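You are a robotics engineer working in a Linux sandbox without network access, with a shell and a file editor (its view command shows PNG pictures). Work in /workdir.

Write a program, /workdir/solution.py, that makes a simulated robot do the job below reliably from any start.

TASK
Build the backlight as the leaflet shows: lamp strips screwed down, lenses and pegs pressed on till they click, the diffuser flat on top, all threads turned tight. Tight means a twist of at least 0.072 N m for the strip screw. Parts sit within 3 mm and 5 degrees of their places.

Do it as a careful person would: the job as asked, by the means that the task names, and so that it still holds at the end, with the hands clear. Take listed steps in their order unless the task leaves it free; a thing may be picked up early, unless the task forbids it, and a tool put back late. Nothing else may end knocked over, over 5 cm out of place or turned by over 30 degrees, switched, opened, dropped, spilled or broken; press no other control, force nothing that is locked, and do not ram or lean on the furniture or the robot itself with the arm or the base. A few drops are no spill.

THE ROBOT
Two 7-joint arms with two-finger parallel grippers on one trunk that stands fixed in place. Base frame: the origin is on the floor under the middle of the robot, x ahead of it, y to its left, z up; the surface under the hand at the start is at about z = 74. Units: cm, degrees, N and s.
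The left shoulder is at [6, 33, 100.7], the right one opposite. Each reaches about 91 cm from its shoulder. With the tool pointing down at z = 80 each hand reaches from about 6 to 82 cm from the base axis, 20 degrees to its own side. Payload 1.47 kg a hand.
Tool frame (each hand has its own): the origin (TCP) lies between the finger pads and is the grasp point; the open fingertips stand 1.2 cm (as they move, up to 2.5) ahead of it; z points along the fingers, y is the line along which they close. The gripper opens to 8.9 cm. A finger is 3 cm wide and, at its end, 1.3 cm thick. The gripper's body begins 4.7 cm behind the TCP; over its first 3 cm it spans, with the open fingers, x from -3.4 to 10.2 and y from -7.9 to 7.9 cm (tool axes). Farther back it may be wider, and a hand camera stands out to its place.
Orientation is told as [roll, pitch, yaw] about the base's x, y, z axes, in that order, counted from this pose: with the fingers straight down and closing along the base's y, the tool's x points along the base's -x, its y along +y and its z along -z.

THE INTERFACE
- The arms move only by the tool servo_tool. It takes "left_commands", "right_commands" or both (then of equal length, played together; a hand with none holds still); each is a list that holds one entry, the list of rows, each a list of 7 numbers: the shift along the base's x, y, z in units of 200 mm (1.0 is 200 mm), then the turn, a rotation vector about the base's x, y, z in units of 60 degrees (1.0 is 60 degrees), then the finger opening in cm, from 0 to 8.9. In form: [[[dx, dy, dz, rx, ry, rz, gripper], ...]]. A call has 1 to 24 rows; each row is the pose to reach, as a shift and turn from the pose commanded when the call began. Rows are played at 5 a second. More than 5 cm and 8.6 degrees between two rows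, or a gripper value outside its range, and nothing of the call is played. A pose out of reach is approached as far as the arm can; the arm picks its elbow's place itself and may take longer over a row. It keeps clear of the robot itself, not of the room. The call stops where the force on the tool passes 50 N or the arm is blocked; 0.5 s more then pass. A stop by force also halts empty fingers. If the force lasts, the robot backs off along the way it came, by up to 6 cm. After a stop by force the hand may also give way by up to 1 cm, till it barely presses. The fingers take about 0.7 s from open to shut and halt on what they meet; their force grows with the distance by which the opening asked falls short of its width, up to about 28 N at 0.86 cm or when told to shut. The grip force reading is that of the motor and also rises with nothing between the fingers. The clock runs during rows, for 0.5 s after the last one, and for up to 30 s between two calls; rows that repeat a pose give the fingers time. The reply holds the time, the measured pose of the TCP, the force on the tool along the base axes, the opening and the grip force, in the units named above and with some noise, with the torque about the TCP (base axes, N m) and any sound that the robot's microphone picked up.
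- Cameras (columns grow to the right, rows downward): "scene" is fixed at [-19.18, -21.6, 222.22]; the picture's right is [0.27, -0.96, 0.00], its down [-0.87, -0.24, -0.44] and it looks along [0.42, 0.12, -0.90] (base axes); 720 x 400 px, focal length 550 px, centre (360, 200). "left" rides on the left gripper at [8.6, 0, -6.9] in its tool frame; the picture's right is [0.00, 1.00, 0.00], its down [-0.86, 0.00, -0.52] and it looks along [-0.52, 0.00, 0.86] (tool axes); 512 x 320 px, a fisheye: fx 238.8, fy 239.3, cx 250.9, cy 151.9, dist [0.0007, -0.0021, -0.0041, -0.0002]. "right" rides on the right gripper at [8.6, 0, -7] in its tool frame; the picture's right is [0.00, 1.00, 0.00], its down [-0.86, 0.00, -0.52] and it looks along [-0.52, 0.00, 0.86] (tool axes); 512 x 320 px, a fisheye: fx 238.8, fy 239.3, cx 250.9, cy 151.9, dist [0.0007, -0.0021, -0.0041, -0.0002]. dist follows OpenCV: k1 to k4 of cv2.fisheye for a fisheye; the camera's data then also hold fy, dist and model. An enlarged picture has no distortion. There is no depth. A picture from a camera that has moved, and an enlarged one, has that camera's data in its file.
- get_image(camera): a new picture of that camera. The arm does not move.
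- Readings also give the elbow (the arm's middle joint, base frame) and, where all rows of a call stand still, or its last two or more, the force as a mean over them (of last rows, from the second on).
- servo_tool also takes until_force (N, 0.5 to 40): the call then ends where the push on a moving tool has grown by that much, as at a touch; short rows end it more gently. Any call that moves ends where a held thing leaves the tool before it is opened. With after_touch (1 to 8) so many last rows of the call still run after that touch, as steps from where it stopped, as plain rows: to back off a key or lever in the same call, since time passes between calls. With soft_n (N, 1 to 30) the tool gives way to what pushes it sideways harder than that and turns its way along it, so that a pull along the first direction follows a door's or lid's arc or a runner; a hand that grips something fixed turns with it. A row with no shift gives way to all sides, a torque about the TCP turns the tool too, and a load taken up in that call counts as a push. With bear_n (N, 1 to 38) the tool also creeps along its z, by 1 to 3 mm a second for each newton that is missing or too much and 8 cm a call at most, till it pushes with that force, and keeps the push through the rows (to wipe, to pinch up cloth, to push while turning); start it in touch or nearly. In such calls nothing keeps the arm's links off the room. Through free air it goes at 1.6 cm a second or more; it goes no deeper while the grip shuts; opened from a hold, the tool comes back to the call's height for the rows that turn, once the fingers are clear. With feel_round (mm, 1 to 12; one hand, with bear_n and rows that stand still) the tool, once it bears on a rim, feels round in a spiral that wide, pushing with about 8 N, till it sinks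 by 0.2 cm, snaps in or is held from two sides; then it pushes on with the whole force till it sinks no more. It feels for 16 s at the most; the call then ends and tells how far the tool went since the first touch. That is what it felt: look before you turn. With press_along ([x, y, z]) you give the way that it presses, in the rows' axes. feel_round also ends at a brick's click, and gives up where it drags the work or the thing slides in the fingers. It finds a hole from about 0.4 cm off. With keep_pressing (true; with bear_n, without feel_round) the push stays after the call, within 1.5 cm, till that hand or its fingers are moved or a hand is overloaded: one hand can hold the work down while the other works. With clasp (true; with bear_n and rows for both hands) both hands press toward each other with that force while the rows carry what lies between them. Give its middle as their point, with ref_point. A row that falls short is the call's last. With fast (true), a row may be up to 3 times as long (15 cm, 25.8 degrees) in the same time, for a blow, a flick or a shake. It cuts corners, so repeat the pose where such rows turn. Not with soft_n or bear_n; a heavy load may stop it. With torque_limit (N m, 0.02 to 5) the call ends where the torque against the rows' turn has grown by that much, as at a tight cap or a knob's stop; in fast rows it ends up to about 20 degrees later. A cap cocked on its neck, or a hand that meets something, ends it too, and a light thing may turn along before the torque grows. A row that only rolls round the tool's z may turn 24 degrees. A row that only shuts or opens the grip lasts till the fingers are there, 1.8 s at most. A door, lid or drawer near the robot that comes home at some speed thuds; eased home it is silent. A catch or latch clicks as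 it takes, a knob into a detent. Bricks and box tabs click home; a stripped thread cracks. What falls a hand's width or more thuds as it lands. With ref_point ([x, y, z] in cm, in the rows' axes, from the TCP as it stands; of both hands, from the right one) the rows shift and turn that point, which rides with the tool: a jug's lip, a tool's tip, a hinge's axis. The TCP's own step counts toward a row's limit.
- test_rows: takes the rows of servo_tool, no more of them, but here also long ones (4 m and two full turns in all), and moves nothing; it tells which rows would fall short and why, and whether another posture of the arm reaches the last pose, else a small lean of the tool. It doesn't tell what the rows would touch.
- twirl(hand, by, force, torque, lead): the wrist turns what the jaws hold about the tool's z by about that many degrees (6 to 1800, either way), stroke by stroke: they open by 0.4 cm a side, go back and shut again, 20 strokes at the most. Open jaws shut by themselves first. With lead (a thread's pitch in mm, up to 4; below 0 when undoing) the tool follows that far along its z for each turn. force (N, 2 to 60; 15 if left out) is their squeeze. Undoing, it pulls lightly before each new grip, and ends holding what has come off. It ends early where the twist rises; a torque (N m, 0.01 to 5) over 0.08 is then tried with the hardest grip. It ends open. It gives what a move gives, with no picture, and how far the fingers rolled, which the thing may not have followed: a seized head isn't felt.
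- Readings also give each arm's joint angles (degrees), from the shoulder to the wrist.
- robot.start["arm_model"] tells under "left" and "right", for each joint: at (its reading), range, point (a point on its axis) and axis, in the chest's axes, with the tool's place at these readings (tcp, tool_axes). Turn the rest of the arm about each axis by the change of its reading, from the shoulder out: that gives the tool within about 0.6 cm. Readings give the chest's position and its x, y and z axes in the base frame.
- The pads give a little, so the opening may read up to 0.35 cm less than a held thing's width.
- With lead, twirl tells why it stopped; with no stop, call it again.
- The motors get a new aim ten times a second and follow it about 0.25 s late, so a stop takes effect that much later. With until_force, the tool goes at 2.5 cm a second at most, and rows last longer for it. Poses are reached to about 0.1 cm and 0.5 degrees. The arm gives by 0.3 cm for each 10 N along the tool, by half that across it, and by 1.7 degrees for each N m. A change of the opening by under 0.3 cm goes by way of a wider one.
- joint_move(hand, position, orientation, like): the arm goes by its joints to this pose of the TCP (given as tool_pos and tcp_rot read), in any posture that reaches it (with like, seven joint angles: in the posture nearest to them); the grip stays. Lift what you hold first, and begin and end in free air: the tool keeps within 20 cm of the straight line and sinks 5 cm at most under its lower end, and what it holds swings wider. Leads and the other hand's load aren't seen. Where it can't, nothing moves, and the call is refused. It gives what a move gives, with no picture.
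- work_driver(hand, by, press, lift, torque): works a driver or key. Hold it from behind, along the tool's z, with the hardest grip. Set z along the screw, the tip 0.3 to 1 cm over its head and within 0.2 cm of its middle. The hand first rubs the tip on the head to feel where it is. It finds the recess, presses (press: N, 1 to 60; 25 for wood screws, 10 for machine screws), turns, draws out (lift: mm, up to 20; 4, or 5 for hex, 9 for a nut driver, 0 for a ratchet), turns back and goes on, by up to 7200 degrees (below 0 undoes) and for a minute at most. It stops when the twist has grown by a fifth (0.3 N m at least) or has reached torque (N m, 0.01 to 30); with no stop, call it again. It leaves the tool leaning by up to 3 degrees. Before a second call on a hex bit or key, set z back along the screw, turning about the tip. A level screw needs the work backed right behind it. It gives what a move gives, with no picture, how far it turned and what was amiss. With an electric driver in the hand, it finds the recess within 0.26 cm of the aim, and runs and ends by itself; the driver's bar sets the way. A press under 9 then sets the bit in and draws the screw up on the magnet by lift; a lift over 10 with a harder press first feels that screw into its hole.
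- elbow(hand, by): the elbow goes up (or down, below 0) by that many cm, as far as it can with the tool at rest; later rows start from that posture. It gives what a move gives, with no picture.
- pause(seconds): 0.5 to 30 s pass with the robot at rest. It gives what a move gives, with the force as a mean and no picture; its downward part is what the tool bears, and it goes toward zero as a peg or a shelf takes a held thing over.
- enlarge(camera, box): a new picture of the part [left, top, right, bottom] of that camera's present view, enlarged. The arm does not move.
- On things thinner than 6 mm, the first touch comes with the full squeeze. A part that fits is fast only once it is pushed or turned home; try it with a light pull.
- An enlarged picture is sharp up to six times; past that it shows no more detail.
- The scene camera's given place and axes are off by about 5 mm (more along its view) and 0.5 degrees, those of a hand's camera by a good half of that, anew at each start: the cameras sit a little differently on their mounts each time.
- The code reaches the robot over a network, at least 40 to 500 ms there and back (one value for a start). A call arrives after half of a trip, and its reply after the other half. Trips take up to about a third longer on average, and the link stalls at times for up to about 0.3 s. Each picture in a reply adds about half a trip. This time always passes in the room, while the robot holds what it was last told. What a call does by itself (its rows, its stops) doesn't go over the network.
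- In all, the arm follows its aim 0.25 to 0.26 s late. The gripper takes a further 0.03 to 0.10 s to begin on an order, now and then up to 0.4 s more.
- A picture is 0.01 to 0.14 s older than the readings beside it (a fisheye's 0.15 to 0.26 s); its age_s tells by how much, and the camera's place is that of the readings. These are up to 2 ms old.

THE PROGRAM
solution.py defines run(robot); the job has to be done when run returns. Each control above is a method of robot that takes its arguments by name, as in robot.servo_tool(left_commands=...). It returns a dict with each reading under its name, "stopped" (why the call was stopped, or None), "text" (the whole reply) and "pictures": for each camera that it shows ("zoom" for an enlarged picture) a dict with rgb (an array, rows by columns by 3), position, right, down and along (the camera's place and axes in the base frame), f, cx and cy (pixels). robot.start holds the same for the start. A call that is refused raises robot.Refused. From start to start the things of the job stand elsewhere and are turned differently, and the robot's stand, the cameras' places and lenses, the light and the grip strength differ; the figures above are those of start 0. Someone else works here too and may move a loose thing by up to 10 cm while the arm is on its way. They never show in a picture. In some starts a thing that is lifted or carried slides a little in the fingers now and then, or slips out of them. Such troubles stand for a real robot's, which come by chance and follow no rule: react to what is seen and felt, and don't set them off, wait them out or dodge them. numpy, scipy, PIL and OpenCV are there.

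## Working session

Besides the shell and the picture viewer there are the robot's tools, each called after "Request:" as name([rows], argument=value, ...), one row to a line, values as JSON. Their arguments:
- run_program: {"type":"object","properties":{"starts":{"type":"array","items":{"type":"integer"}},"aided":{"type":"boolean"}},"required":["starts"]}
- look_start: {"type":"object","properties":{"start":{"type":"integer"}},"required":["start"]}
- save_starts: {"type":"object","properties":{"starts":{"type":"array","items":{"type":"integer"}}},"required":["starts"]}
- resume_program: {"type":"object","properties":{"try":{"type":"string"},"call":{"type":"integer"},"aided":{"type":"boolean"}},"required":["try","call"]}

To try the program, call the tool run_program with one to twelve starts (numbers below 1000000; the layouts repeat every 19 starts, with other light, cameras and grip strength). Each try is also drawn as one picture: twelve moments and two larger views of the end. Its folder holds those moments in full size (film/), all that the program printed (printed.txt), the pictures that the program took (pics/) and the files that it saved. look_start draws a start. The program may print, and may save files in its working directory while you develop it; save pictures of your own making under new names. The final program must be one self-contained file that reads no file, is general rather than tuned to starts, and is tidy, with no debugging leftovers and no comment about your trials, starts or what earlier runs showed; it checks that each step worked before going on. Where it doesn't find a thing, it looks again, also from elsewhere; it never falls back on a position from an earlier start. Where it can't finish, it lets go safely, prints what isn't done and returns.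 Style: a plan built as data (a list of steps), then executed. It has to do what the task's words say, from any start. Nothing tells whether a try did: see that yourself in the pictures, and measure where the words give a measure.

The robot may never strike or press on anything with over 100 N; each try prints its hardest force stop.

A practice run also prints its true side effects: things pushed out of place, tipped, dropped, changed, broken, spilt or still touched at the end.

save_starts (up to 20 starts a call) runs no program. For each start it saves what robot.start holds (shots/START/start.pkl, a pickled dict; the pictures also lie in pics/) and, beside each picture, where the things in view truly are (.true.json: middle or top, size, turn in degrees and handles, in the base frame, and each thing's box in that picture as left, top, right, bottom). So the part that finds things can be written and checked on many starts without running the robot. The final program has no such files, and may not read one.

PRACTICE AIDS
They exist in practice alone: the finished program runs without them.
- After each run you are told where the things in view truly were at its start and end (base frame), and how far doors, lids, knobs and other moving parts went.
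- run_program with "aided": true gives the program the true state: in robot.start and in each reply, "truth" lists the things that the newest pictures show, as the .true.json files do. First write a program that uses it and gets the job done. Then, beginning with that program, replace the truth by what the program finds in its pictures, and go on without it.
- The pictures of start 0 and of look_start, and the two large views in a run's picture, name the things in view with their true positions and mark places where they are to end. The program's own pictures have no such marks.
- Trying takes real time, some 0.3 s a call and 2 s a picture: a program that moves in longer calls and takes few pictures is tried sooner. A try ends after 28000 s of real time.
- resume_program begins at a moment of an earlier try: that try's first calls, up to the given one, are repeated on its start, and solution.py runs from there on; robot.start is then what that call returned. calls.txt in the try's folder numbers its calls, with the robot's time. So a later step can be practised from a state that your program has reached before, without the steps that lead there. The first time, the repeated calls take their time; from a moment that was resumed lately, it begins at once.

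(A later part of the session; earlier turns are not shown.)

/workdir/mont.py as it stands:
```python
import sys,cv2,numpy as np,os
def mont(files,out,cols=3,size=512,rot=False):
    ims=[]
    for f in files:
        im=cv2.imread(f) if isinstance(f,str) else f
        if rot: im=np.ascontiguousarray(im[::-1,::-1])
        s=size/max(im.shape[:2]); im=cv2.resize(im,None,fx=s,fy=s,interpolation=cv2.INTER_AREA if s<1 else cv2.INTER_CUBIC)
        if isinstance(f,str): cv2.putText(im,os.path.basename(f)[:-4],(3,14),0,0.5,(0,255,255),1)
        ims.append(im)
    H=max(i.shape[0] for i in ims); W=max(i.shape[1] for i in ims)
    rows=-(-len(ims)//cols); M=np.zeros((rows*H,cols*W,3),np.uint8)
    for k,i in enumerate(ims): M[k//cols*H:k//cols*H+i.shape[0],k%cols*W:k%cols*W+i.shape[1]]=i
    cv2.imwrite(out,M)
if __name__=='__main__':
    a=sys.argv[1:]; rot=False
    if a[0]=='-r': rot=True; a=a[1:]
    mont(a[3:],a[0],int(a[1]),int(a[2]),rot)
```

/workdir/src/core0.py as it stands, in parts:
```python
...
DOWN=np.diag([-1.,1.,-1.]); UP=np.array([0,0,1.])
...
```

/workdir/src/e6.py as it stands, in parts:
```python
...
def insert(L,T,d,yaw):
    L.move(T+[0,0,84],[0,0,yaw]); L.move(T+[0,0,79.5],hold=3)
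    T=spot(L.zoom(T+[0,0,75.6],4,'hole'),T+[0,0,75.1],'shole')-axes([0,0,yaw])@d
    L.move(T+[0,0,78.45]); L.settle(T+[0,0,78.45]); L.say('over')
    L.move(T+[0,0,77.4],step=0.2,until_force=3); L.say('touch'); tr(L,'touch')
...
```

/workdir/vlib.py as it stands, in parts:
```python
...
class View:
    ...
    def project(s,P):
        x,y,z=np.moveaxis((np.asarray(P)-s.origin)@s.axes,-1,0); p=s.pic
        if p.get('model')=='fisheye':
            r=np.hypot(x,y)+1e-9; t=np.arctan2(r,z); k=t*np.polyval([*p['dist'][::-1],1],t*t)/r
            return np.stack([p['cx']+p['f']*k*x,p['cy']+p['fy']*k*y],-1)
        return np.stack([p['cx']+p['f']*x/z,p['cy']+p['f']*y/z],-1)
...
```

View /workdir/tmp/a.png

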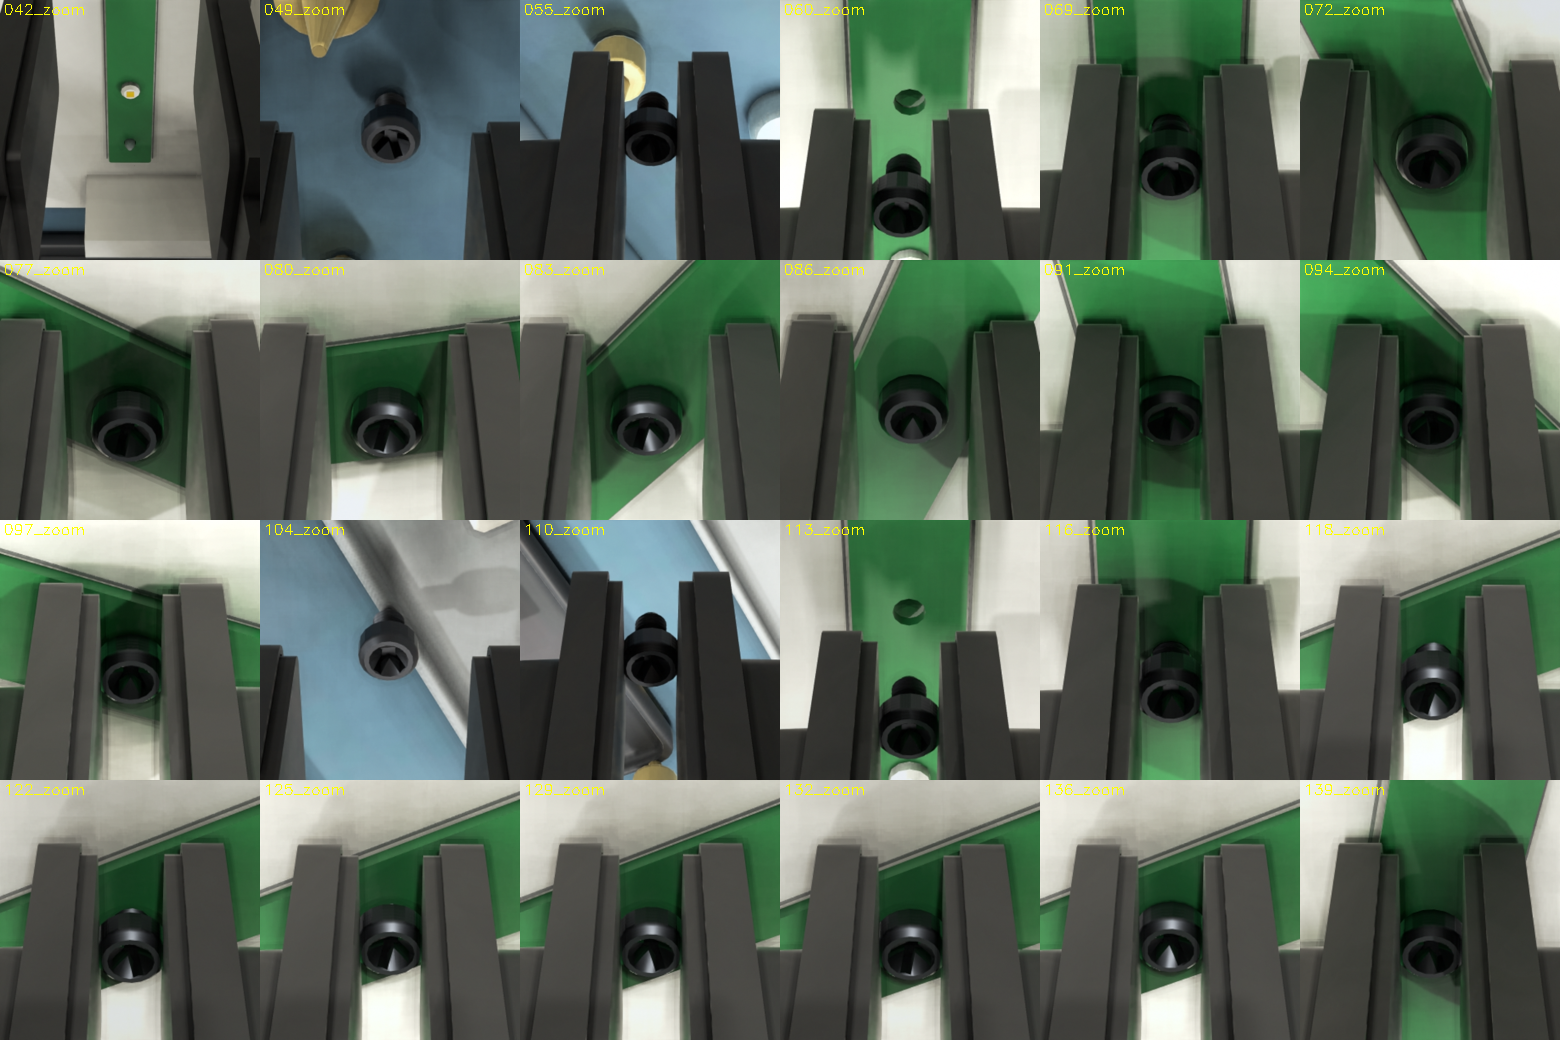

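```bash
cd /workdir
python3 - <<'EOF'
import pickle,json,glob,numpy as np
for k in range(19):
    T={}
    for f in glob.glob(f'shots/{k}/pics/*.true.json'):
        d=json.load(open(f)); d=d['things'] if isinstance(d,dict) else d
        for t in d: T.setdefault(t['name'],t)
    g=lambda n:(T[n]['centre'][:2],T[n]['yaw']) if n in T else None
    print(k,g('backlight pan'),g('diffuser plate'),g('lamp strip')[0])
s=pickle.load(open('shots/4/start.pkl','rb'))
print(s['arm_model']['right'])
print(T['diffuser plate'])
EOF
python3 mont.py tmp/a.png 2 760 runs/010_start0/pics/004_right.png runs/010_start3/pics/004_right.png runs/010_start0/pics/014_zoom.png runs/010_start0/pics/011_zoom.png
```

```text
0 ([37.3, -11.0], -90.0) ([38.9, -43.9], 172.0) [39.8, 30.7]
1 ([39.3, -5.4], -92.0) ([42.7, -38.1], -177.0) [44.8, 35.7]
2 ([39.0, -15.4], -95.0) ([40.8, -48.0], -180.0) [39.8, 25.7]
3 ([42.4, -9.8], -89.0) ([45.8, -43.0], -180.0) [44.8, 30.7]
4 ([42.3, -6.0], -90.0) ([45.0, -39.0], -180.0) [44.8, 35.7]
5 ([39.3, -22.5], -90.0) ([44.5, -53.7], -179.0) [44.8, 20.7]
6 ([47.3, -16.0], -90.0) ([47.5, -48.5], 174.0) [49.8, 25.7]
7 ([42.1, -14.8], -90.0) ([42.3, -48.8], 169.0) [44.8, 25.7]
8 ([37.3, -21.0], -90.0) ([39.6, -51.9], -180.0) [39.8, 20.7]
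9 ([46.4, -15.3], -90.0) ([46.9, -48.9], 177.0) [49.8, 25.7]
10 ([38.2, -25.2], -91.0) ([42.4, -58.5], 175.0) [44.8, 15.7]
11 ([42.3, -26.0], -90.0) ([43.9, -58.7], -175.0) [44.8, 15.7]
12 ([38.2, -15.7], -87.0) ([38.0, -47.1], -180.0) [39.8, 25.7]
13 ([42.3, -21.0], -90.0) ([44.3, -52.9], 177.0) [44.8, 20.7]
14 ([40.2, -22.0], -86.0) ([45.8, -53.0], -180.0) [44.8, 20.7]
15 ([41.2, -6.5], -91.0) ([45.0, -37.7], 179.0) [44.8, 35.7]
16 ([44.1, -20.7], -92.0) ([44.9, -53.5], -179.0) [44.8, 20.7]
17 ([37.3, -26.0], -90.0) ([38.5, -58.4], -174.0) [39.8, 15.7]
18 ([42.3, -6.0], -90.0) ([44.1, -38.9], 174.0) [44.8, 35.7]
{'at': [26.78, -0.61, 5.69, 114.61, 0.06, 66.0, -147.58], 'range': [[-175.0, 175.0], [-116.0, 118.0], [-175.0, 175.0], [-3.0, 181.0], [-175.0, 175.0], [-95.0, 178.0], [-175.0, 175.0]], 'point': [[6.0, -33.0, 0.0], [6.0, -33.0, 0.0], [5.72, -33.14, 29.3], [10.15, -30.32, 29.35], [39.21, -11.84, 22.5], [39.21, -11.84, 22.5], [45.62, -7.76, 12.8]], 'axis': [[0.0, 0.0, 1.0], [-0.4506, 0.8927, 0.0], [-0.0095, -0.0048, 0.9999], [-0.5369, 0.8437, -0.0011], [0.7709, 0.4901, -0.4068], [-0.5365, 0.8439, -0.0001], [0.0, 0.0, -1.0]], 'slides': [False, False, False, False, False, False, False], 'tcp': [45.62, -7.76, -2.18], 'tool_axes': [[-1.0, -0.0004, 0.0], [-0.0004, 1.0, 0.0], [0.0, 0.0, -1.0]]}
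{'name': 'diffuser plate', 'centre': [44.1, -38.9, 77.1], 'size': [34.9, 21.4, 0.2], 'yaw': 174.0, 'tilt': 0, 'foot_top_z': [77.0, 77.2], 'box': [374, 69, 518, 191]}[ WARN:0@0.030] global loadsave.cpp:275 findDecoder imread_('runs/010_start3/pics/004_right.png'): can't open/read file: check file path/integrity
Traceback (most recent call last):
  File "/workdir/mont.py", line 17, in <module>
    mont(a[3:],a[0],int(a[1]),int(a[2]),rot)
    ~~~~^^^^^^^^^^^^^^^^^^^^^^^^^^^^^^^^^^^^
  File "/workdir/mont.py", line 7, in mont
    s=size/max(im.shape[:2]); im=cv2.resize(im,None,fx=s,fy=s,interpolation=cv2.INTER_AREA if s<1 else cv2.INTER_CUBIC)
               ^^^^^^^^
AttributeError: 'NoneType' object has no attribute 'shape'
```

View /workdir/tmp/a.png

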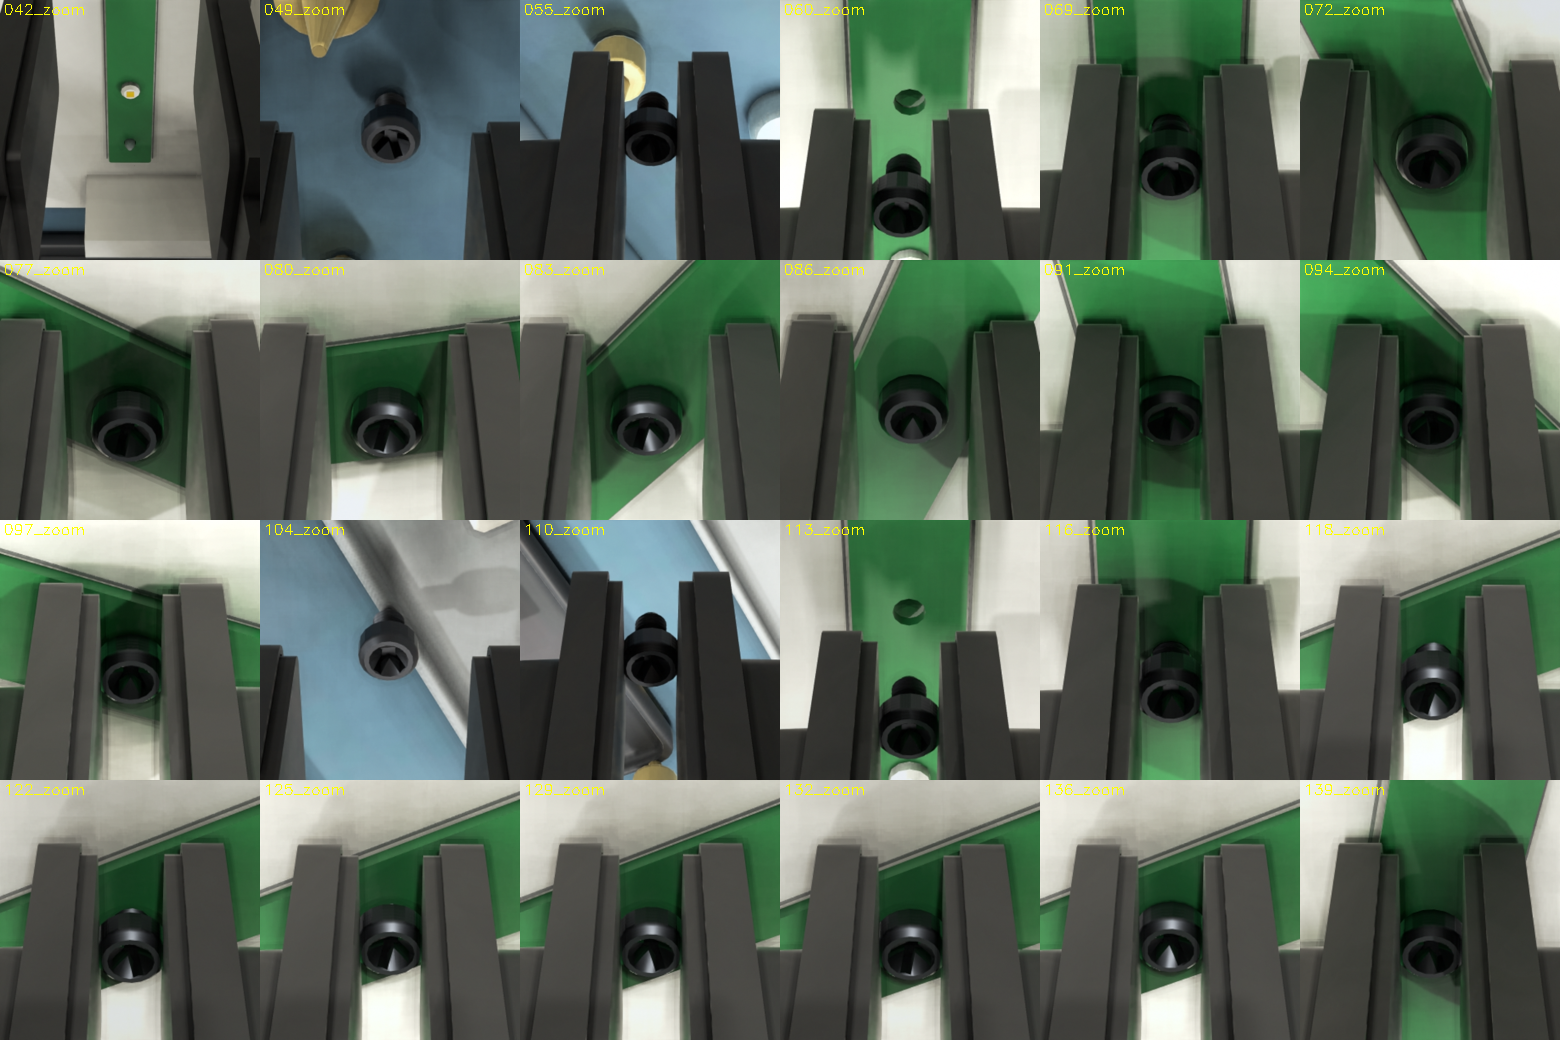

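```bash
cd /workdir && python3 mont.py tmp/a.png 2 700 runs/010_start0/pics/004_right.png $(ls runs/010_start3/pics/00[1-9]_right.png) runs/010_start0/pics/014_zoom.png runs/010_start0/pics/011_zoom.png
```

```text
(no output)
```

View /workdir/tmp/a.png

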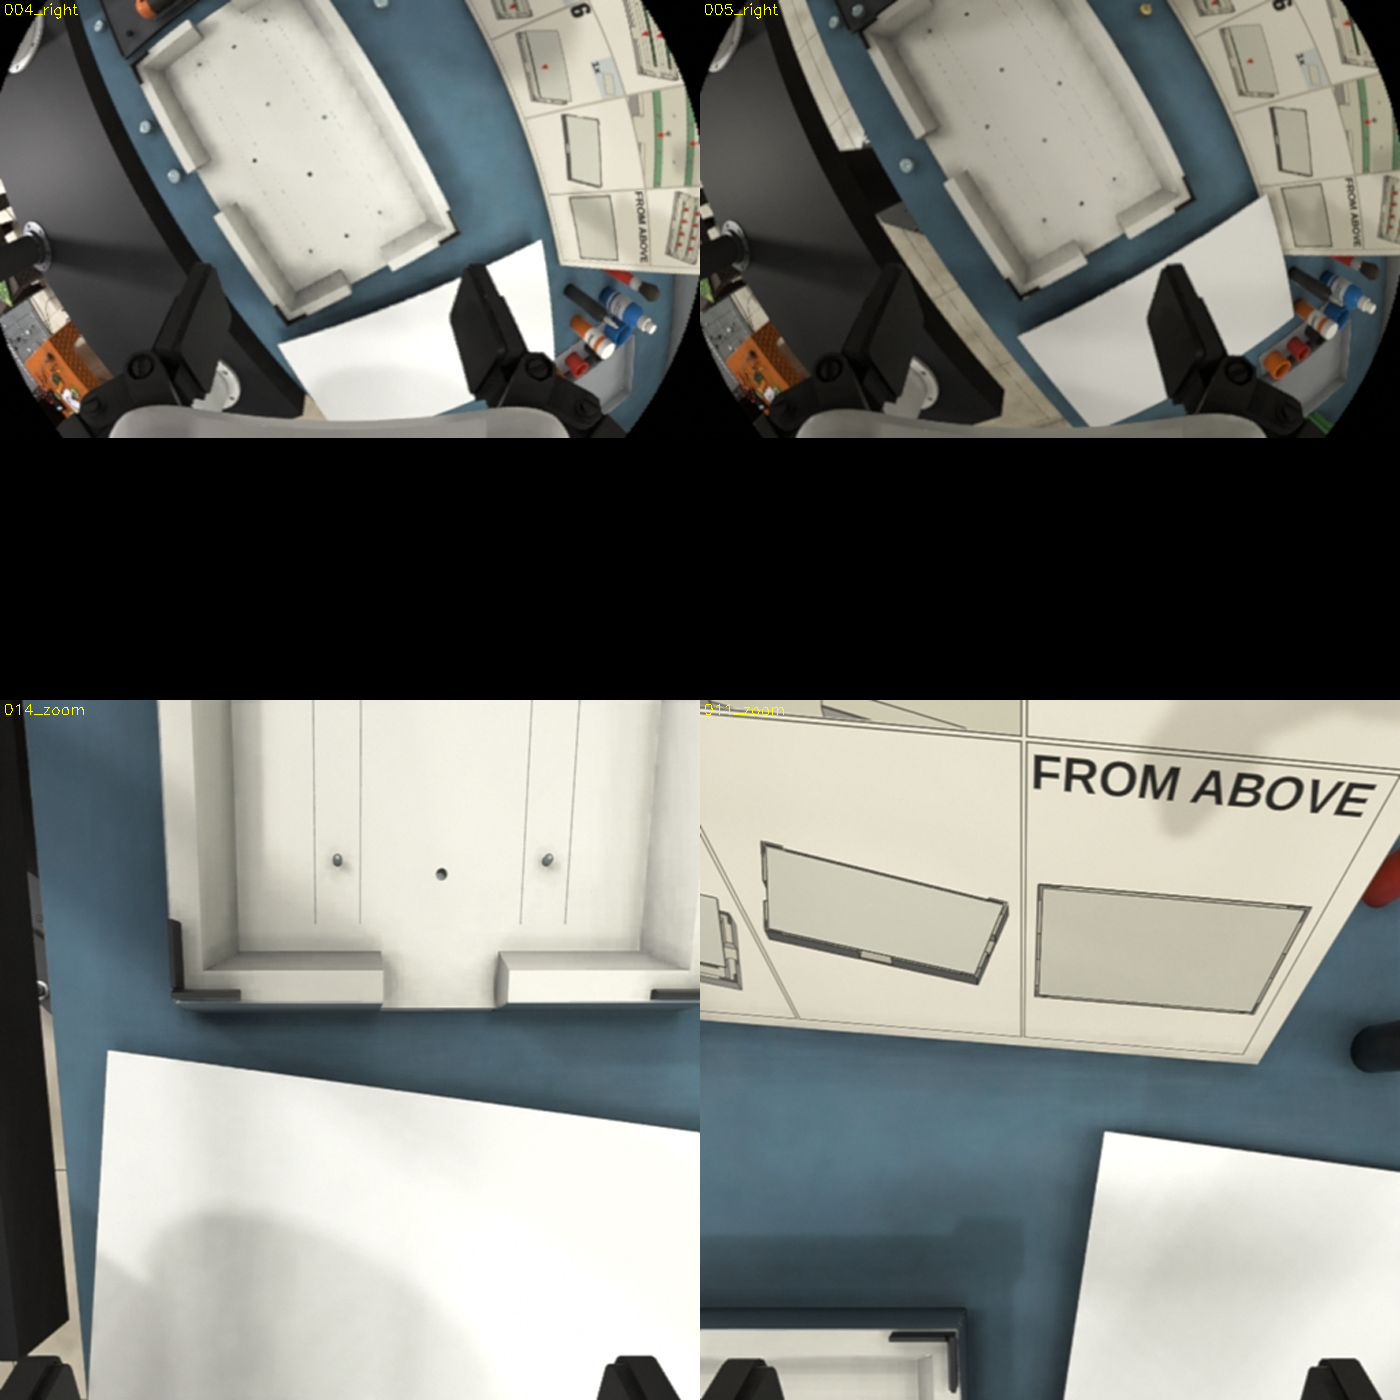

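```bash
cd /workdir && cat > kin.py <<'EOF'
import pickle,numpy as np
from scipy.spatial.transform import Rotation as Rot
UP=np.array([0,0,1.]); DOWN=np.diag([-1.,1.,-1.])
S=pickle.load(open('/workdir/shots/4/start.pkl','rb'))
def fk(side,q):
    m=S['arm_model'][side]; R=np.eye(3); t=np.array([0,0,100.7]); P=[];A=[]
    for p,a,q0,qi in zip(m['point'],m['axis'],m['at'],q):
        p=np.array(p);a=np.array(a); P.append(R@p+t); A.append(R@a)
        r=Rot.from_rotvec(a*(qi-q0),degrees=True).as_matrix(); t=t+R@(p-r@p); R=R@r
    return R@m['tcp']+t,R@np.array(m['tool_axes']).T,np.array(P),np.array(A)
def ik(side,q,p,R,n=60):
    q=np.array(q,float); lo,hi=np.array(S['arm_model'][side]['range']).T
    for i in range(n):
        p0,R0,P,A=fk(side,q); e=np.r_[p-p0,30*Rot.from_matrix(R@R0.T).as_rotvec()]
        if np.linalg.norm(e)<0.01: break
        J=np.vstack([np.cross(A,p0-P).T,30*A.T]); e*=min(1,5/np.linalg.norm(e))
        q=np.clip(q+np.degrees(J.T@np.linalg.solve(J@J.T+np.eye(6)*2,e)),lo,hi)
    return q,np.linalg.norm(e)
def pad(head,th,psi,flip=1):
    a=np.array([np.cos(np.radians(head)),np.sin(np.radians(head)),0]); b=np.cross(UP,a); th,psi=np.radians([th,psi])
    at=a*np.cos(th)-UP*np.sin(th); n=a*np.sin(th)+UP*np.cos(th); z=at*np.cos(psi)+b*np.sin(psi)
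    return np.c_[flip*np.cross(n,z),flip*n,z]
def axes(rpy): return Rot.from_euler('xyz',rpy,degrees=True).as_matrix()@DOWN
if __name__=='__main__':
  for plate,pan in(([38,-47.1,0],[38.2,-15.7]),([38.9,-43.9,-8],[37.3,-11]),([42.7,-38.1,3],[39.3,-5.4]),([43.9,-58.7,5],[42.3,-26])):
    for flip in(1,-1):
      for psi in(20,40):
        print(plate,flip,psi)
        h=plate[2]; E=np.array([plate[0]-17.45*np.cos(np.radians(h)),plate[1]-17.45*np.sin(np.radians(h)),77])
        q=np.array(S['arm_model']['right']['at']); q[6]=(150 if flip==1 else 0)
        q,_=ik('right',q,E+[5,-12,10],axes([0,0,-70 if flip==1 else 110]),200)
        F=np.array([pan[0],pan[1]-17.45,77.2])
        for p,R in((E,pad(h,50,psi,flip)),(E+[1,0,10],pad(h,17,psi,flip)),(E+[8,0,18],pad(45,17,psi,flip)),(F+[0,1,10],pad(90,17,psi,flip)),(F,pad(90,58,psi,flip))):
            q,e=ik('right',q,p-R[:,2]*1.5,R,200); P=fk('right',q)[2]
            print('   ',q.round(),round(e,2),'elbow',P[3].round(),'wrist',P[4].round(),'cam',(p-R[:,2]*9+R[:,0]*10).round())
EOF
python3 kin.py | head -100
```

```text
[38, -47.1, 0] 1 20
    [-101.  -12.   17.  171.   54.   57.  132.] 0.0 elbow [  8. -32. 130.] wrist [  8. -51. 101.] cam [ 13. -41.  86.]
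    [-110.   -6.    2.  165.   48.   88.  112.] 0.0 elbow [  5. -35. 130.] wrist [ -1. -53. 101.] cam [ 10. -41.  90.]
    [-93.   4.  19. 136.  40. 105. 123.] 0.01 elbow [  7. -40. 130.] wrist [ 16. -67. 109.] cam [ 16. -51.  98.]
    [-65.  32.  37. 120.  28.  93. 129.] 0.0 elbow [ 17. -49. 123.] wrist [ 43. -56. 101.] cam [ 32. -44.  91.]
    [-51.  18.  36. 134.  15.  60. 149.] 0.0 elbow [ 17. -41. 127.] wrist [ 41. -44. 102.] cam [ 32. -39.  87.]
[38, -47.1, 0] 1 40
    [-109.    9.   25.  156.   35.   65.  143.] 0.0 elbow [  5. -42. 129.] wrist [  9. -59.  98.] cam [ 12. -45.  87.]
    [-118.    8.   21.  152.   39.   92.  117.] 0.0 elbow [  3. -42. 129.] wrist [  2. -61. 100.] cam [  9. -45.  91.]
    [-100.   19.   38.  122.   27.  109.  131.] 0.0 elbow [  7. -47. 127.] wrist [ 23. -71. 107.] cam [ 18. -55.  99.]
    [-62.  48.  47. 105.  11. 104. 142.] 0.0 elbow [ 21. -53. 117.] wrist [ 50. -54.  99.] cam [ 36. -45.  91.]
    [-49.  38.  40. 116.  -3.  81. 164.] 0.0 elbow [ 22. -47. 121.] wrist [ 49. -45.  99.] cam [ 36. -40.  88.]
[38, -47.1, 0] -1 20
    [-23. -35. -80. 175.   3.  38. -12.] 0.0 elbow [-11. -32. 125.] wrist [  4. -49.  99.] cam [ 17. -60.  81.]
    [-34. -52. -92. 170.   6.  63. -28.] 0.0 elbow [-16. -24. 118.] wrist [ -3. -50.  98.] cam [ 17. -60.  88.]
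    [ 22. -55. -90. 140.  10.  83. -19.] 0.01 elbow [-14. -47. 118.] wrist [ 12. -66. 105.] cam [ 34. -59.  96.]
    [  85.  -64. -108.  122.   -0.   84.  -22.] 0.0 elbow [  9. -60. 112.] wrist [ 41. -57.  98.] cam [ 51. -37.  89.]
    [  94.  -42. -110.  134.  -17.   61.   -5.] 0.0 elbow [ 12. -54. 121.] wrist [ 40. -47. 101.] cam [ 51. -36.  81.]
[38, -47.1, 0] -1 40
    [  31.  -18. -118.  157.   23.   59.  -28.] 0.0 elbow [ -1. -43. 128.] wrist [  8. -59.  98.] cam [ 20. -61.  77.]
    [  13.  -19. -112.  153.   31.   83.  -53.] 0.0 elbow [ -4. -40. 128.] wrist [  1. -60. 100.] cam [ 21. -61.  87.]
    [  52.  -37. -110.  124.   17.  101.  -33.] 0.0 elbow [ -2. -51. 123.] wrist [ 22. -71. 106.] cam [ 38. -57.  95.]
    [ 107.  -61. -118.  105.    1.  102.  -26.] 0.0 elbow [ 18. -57. 113.] wrist [ 50. -55.  98.] cam [ 52. -33.  87.]
    [ 118.  -47. -125.  115.  -14.   83.   -6.] 0.0 elbow [ 21. -52. 118.] wrist [ 49. -46.  99.] cam [ 52. -33.  78.]
[38.9, -43.9, -8] 1 20
    [-109.  -40.   38.  181.   73.   72.  136.] 5.0 elbow [ 14. -19. 126.] wrist [ 10. -46. 103.] cam [ 15. -34.  86.]
    [-129.  -25.   11.  181.   48.   94.  110.] 0.03 elbow [ 12. -28. 129.] wrist [ -0. -45. 101.] cam [ 12. -34.  90.]
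    [-104.   -6.   34.  145.   46.  105.  121.] 0.0 elbow [  9. -35. 130.] wrist [ 17. -61. 109.] cam [ 17. -45.  98.]
    [-73.  32.  50. 128.  28.  85. 133.] 0.0 elbow [ 15. -49. 124.] wrist [ 41. -51. 100.] cam [ 31. -39.  91.]
    [-58.  18.  49. 139.  16.  56. 154.] 0.0 elbow [ 16. -41. 127.] wrist [ 40. -40. 102.] cam [ 31. -35.  87.]
[38.9, -43.9, -8] 1 40
    [-106.   -2.   24.  169.   48.   63.  138.] 0.0 elbow [  7. -37. 130.] wrist [  9. -52.  98.] cam [ 13. -38.  87.]
    [-115.   -5.   13.  167.   44.   91.  113.] 0.0 elbow [  6. -36. 130.] wrist [  2. -53. 100.] cam [ 10. -38.  91.]
    [-93.  10.  34. 132.  34. 107. 128.] 0.0 elbow [  9. -42. 129.] wrist [ 25. -65. 107.] cam [ 19. -49.  99.]
    [-58.  43.  46. 112.  17.  99. 140.] 0.0 elbow [ 21. -50. 119.] wrist [ 50. -49.  99.] cam [ 35. -40.  91.]
    [-43.  34.  38. 120.   3.  77. 165.] 0.0 elbow [ 23. -44. 123.] wrist [ 49. -40.  99.] cam [ 35. -36.  88.]
[38.9, -43.9, -8] -1 20
    [-59. -59. -96. 181. -50.  55.  13.] 5.0 elbow [-11. -14. 115.] wrist [ -3. -42.  97.] cam [ 17. -53.  81.]
    [ -78.  -82. -115.  181.  -41.   87.   -0.] 1.06 elbow [ -5.  -5. 103.] wrist [ -4. -40.  95.] cam [ 16. -53.  88.]
    [  20. -109.  -89.  149.  -28.   84.   25.] 0.0 elbow [-18. -47.  91.] wrist [ 12. -62. 100.] cam [ 35. -54.  96.]
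    [  77. -110.  -94.  127.  -34.   90.   15.] 0.0 elbow [  5. -61.  91.] wrist [ 39. -54.  93.] cam [ 50. -32.  89.]
    [ 86. -91. -94. 134. -57.  84.  32.] 0.0 elbow [  9. -63. 100.] wrist [ 40. -46.  98.] cam [ 50. -31.  81.]
[38.9, -43.9, -8] -1 40
    [ -5. -30. -92. 172.  11.  47. -14.] 0.0 elbow [ -9. -37. 126.] wrist [  6. -51.  97.] cam [ 19. -55.  77.]
    [-27. -46. -92. 171.   9.  69. -31.] 0.0 elbow [-15. -28. 121.] wrist [ -1. -50.  98.] cam [ 20. -55.  87.]
    [ 42. -50. -96. 135.  12.  91. -20.] 0.0 elbow [ -8. -52. 119.] wrist [ 22. -66. 105.] cam [ 39. -51.  95.]
    [ 104.  -65. -112.  113.   -1.   95.  -19.] 0.0 elbow [ 18. -58. 111.] wrist [ 49. -50.  97.] cam [ 51. -28.  87.]
    [ 117.  -50. -120.  120.  -16.   79.    2.] 0.0 elbow [ 21. -53. 117.] wrist [ 48. -42.  98.] cam [ 51. -29.  78.]
[42.7, -38.1, 3] 1 20
    [-98. -34.  45. 181.  80.  69. 136.] 2.13 elbow [ 11. -20. 127.] wrist [ 13. -44. 101.] cam [ 17. -33.  86.]
    [-115.  -25.   19.  181.   58.   93.  112.] 0.01 elbow [ 11. -26. 129.] wrist [  4. -46. 101.] cam [ 15. -33.  90.]
    [-98.  -8.  36. 147.  53. 102. 124.] 0.0 elbow [  9. -34. 130.] wrist [ 20. -59. 109.] cam [ 21. -43.  98.]
    [-66.  32.  52. 129.  34.  79. 135.] 0.0 elbow [ 17. -48. 124.] wrist [ 43. -46. 100.] cam [ 33. -33.  91.]
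    [-48.  20.  47. 137.  19.  53. 159.] 0.0 elbow [ 18. -40. 127.] wrist [ 42. -35. 102.] cam [ 33. -29.  87.]
[42.7, -38.1, 3] 1 40
    [-115.    0.   49.  167.   51.   61.  140.] 0.01 elbow [  8. -38. 130.] wrist [ 14. -52.  98.] cam [ 17. -38.  87.]
    [-123.   -4.   39.  165.   50.   91.  114.] 0.0 elbow [  8. -36. 130.] wrist [  8. -54. 100.] cam [ 13. -38.  91.]
    [-106.   13.   54.  133.   37.  101.  134.] 0.0 elbow [  7. -44. 128.] wrist [ 28. -63. 107.] cam [ 23. -47.  99.]
    [-58.  50.  54. 112.  16.  92. 149.] 0.0 elbow [ 23. -51. 117.] wrist [ 51. -44.  98.] cam [ 37. -35.  91.]
    [-42.  40.  45. 117.   2.  75. 173.] 0.0 elbow [ 25. -45. 121.] wrist [ 50. -35.  99.] cam [ 37. -30.  88.]
[42.7, -38.1, 3] -1 20
    [-33. -45. -69. 181.  -6.  34.   0.] 5.0 elbow [-13. -27. 123.] wrist [  5. -46. 100.] cam [ 23. -52.  81.]
    [-52. -63. -98. 181. -17.  65. -16.] 4.58 elbow [-14. -15. 113.] wrist [ -1. -44.  97.] cam [ 22. -52.  88.]
    [ 25. -76. -87. 153.  -3.  66.   1.] 0.0 elbow [-17. -50. 108.] wrist [ 16. -59. 103.] cam [ 39. -51.  96.]
    [  89.  -78. -102.  131.   -9.   69.   -7.] 0.0 elbow [ 11. -62. 106.] wrist [ 41. -48.  96.] cam [ 52. -27.  89.]
    [ 103.  -52. -106.  136.  -25.   54.   14.] 0.0 elbow [ 16. -55. 117.] wrist [ 41. -39.  99.] cam [ 52. -26.  81.]
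[42.7, -38.1, 3] -1 40
    [ 18. -24. -93. 170.  25.  46. -20.] 0.0 elbow [ -4. -42. 127.] wrist [ 12. -51.  98.] cam [ 26. -52.  77.]
    [ -7. -40. -90. 169.  20.  66. -37.] 0.0 elbow [-13. -36. 123.] wrist [  5. -52.  98.] cam [ 27. -52.  87.]
    [ 49. -43. -97. 136.  20.  87. -25.] 0.0 elbow [ -3. -52. 122.] wrist [ 26. -63. 105.] cam [ 42. -49.  95.]
    [ 114.  -62. -115.  112.    5.   89.  -21.] 0.0 elbow [ 21. -56. 112.] wrist [ 51. -45.  97.] cam [ 53. -22.  87.]
    [ 129.  -48. -124.  117.   -8.   75.    2.] 0.0 elbow [ 24. -49. 118.] wrist [ 50. -36.  98.] cam [ 53. -23.  78.]
[43.9, -58.7, 5] 1 20
    [-21.  22. -57. 141.  63.  71. 132.] 0.0 elbow [ 17. -42. 127.] wrist [ 14. -66. 101.] cam [ 18. -55.  86.]
    [-40.  23. -53. 138.  67. 102. 113.] 0.0 elbow [ 14. -45. 126.] wrist [  6. -68. 101.] cam [ 16. -55.  90.]
    [-39.  34. -41. 101.  54. 124. 119.] 0.0 elbow [ 19. -48. 123.] wrist [ 22. -80. 109.] cam [ 22. -64.  98.]
    [-19.  43. -24.  93.  41. 120. 111.] 0.0 elbow [ 28. -43. 119.] wrist [ 49. -65. 101.] cam [ 36. -54.  91.]
    [  4.  31. -34. 115.  32.  78. 126.] 0.0 elbow [ 25. -35. 124.] wrist [ 47. -52. 103.] cam [ 36. -50.  87.]
[43.9, -58.7, 5] 1 40
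    [-34.  38. -46. 122.  54.  92. 134.] 0.0 elbow [ 21. -48. 122.] wrist [ 17. -74.  98.] cam [ 18. -59.  87.]
    [-49.  34. -41. 119.  57. 114. 115.] 0.0 elbow [ 16. -50. 123.] wrist [ 10. -76. 100.] cam [ 15. -59.  91.]
    [-46.  45. -28.  80.  44. 135. 120.] 0.0 elbow [ 21. -52. 118.] wrist [ 30. -84. 108.] cam [ 24. -68.  99.]
    [-21.  52. -14.  75.  28. 130. 113.] 0.0 elbow [ 30. -43. 114.] wrist [ 57. -61. 100.] cam [ 40. -55.  91.]
    [ -2.  43. -24.  95.  20.  95. 133.] 0.0 elbow [ 30. -36. 119.] wrist [ 55. -51. 100.] cam [ 40. -51.  88.]
[43.9, -58.7, 5] -1 20
    [-37.  16. -40. 142.  58.  65. -45.] 0.0 elbow [ 13. -43. 128.] wrist [ 14. -65. 101.] cam [ 24. -73.  81.]
    [-52.  18. -41. 138.  65.  97. -64.] 0.0 elbow [ 11. -45. 127.] wrist [  6. -68. 101.] cam [ 24. -73.  88.]
    [-48.  30. -29. 101.  51. 120. -57.] 0.0 elbow [ 17. -49. 124.] wrist [ 22. -80. 109.] cam [ 40. -72.  96.]
    [-28.  41. -13.  94.  37. 117. -65.] 0.0 elbow [ 26. -45. 119.] wrist [ 48. -65. 101.] cam [ 55. -47.  89.]
    [ -8.  28. -20. 115.  26.  75. -49.] 0.0 elbow [ 24. -37. 124.] wrist [ 47. -52. 103.] cam [ 55. -46.  81.]
[43.9, -58.7, 5] -1 40
    [-46.  32. -33. 123.  48.  86. -41.] 0.0 elbow [ 17. -49. 123.] wrist [ 16. -74.  98.] cam [ 27. -74.  77.]
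    [-59.  30. -29. 120.  54. 109. -62.] 0.0 elbow [ 13. -50. 124.] wrist [  9. -76. 100.] cam [ 28. -74.  87.]
    [-53.  42. -17.  81.  40. 131. -55.] 0.0 elbow [ 19. -53. 119.] wrist [ 30. -84. 108.] cam [ 44. -70.  95.]
    [-28.  51.  -2.  76.  24. 127. -62.] 0.0 elbow [ 29. -46. 115.] wrist [ 56. -62. 100.] cam [ 56. -43.  87.]
    [-13.  41. -11.  96.  13.  93. -42.] 0.0 elbow [ 28. -39. 119.] wrist [ 55. -52. 100.] cam [ 56. -44.  78.]
```

```bash
cd /workdir && cat > tmp/m2.py <<'EOF'
import sys; sys.path.insert(0,'/workdir')
from vlib import *; from mont import mont
ims=[]
for k,(ox,oy) in((0,(0,0)),(1,(5,5)),(2,(0,-5)),(3,(5,0)),(5,(5,-10)),(6,(10,-5))):
    S=pickle.load(open(f'runs/010_start{k}/shots.pkl','rb'))
    res=0.125; X,Y=np.meshgrid(np.arange(74,14,-res)+ox,np.arange(42,-58,-res)+oy,indexing='ij'); P=np.stack([X,Y,X*0+74.0],-1)
    out=np.zeros((*X.shape,3),np.uint8); best=np.full(X.shape,-1e9)
    for s in S:
        v=View(s['pic']); uv=v.project(P).astype(np.float32); H,W=v.rgb.shape[:2]
        w=np.minimum(np.minimum(uv[...,0],W-uv[...,0]),np.minimum(uv[...,1],H*0.93-uv[...,1]))
        if s['tag']=='fish': w=w*0+1
        m=w>best; out[m]=cv2.remap(v.rgb,uv[...,0],uv[...,1],1)[m]; best[m]=w[m]
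    out=np.ascontiguousarray(out[...,::-1])
    for x in range(20,75,10): cv2.line(out,(0,int((74-x)/res)),(800,int((74-x)/res)),(0,255,255),1) if x in(60,) else None; cv2.putText(out,str(x),(0,int((74-x)/res)),0,.4,(0,255,255))
    for y in range(-50,41,10): cv2.putText(out,'|'+str(y),(int((42-y)/res),470),0,.4,(0,255,255))
    cv2.putText(out,str(k),(30,20),0,.8,(0,0,255),2); ims.append(out)
mont(ims,'tmp/a.png',2,800)
EOF
python3 tmp/m2.py
```

```text
(no output)
```

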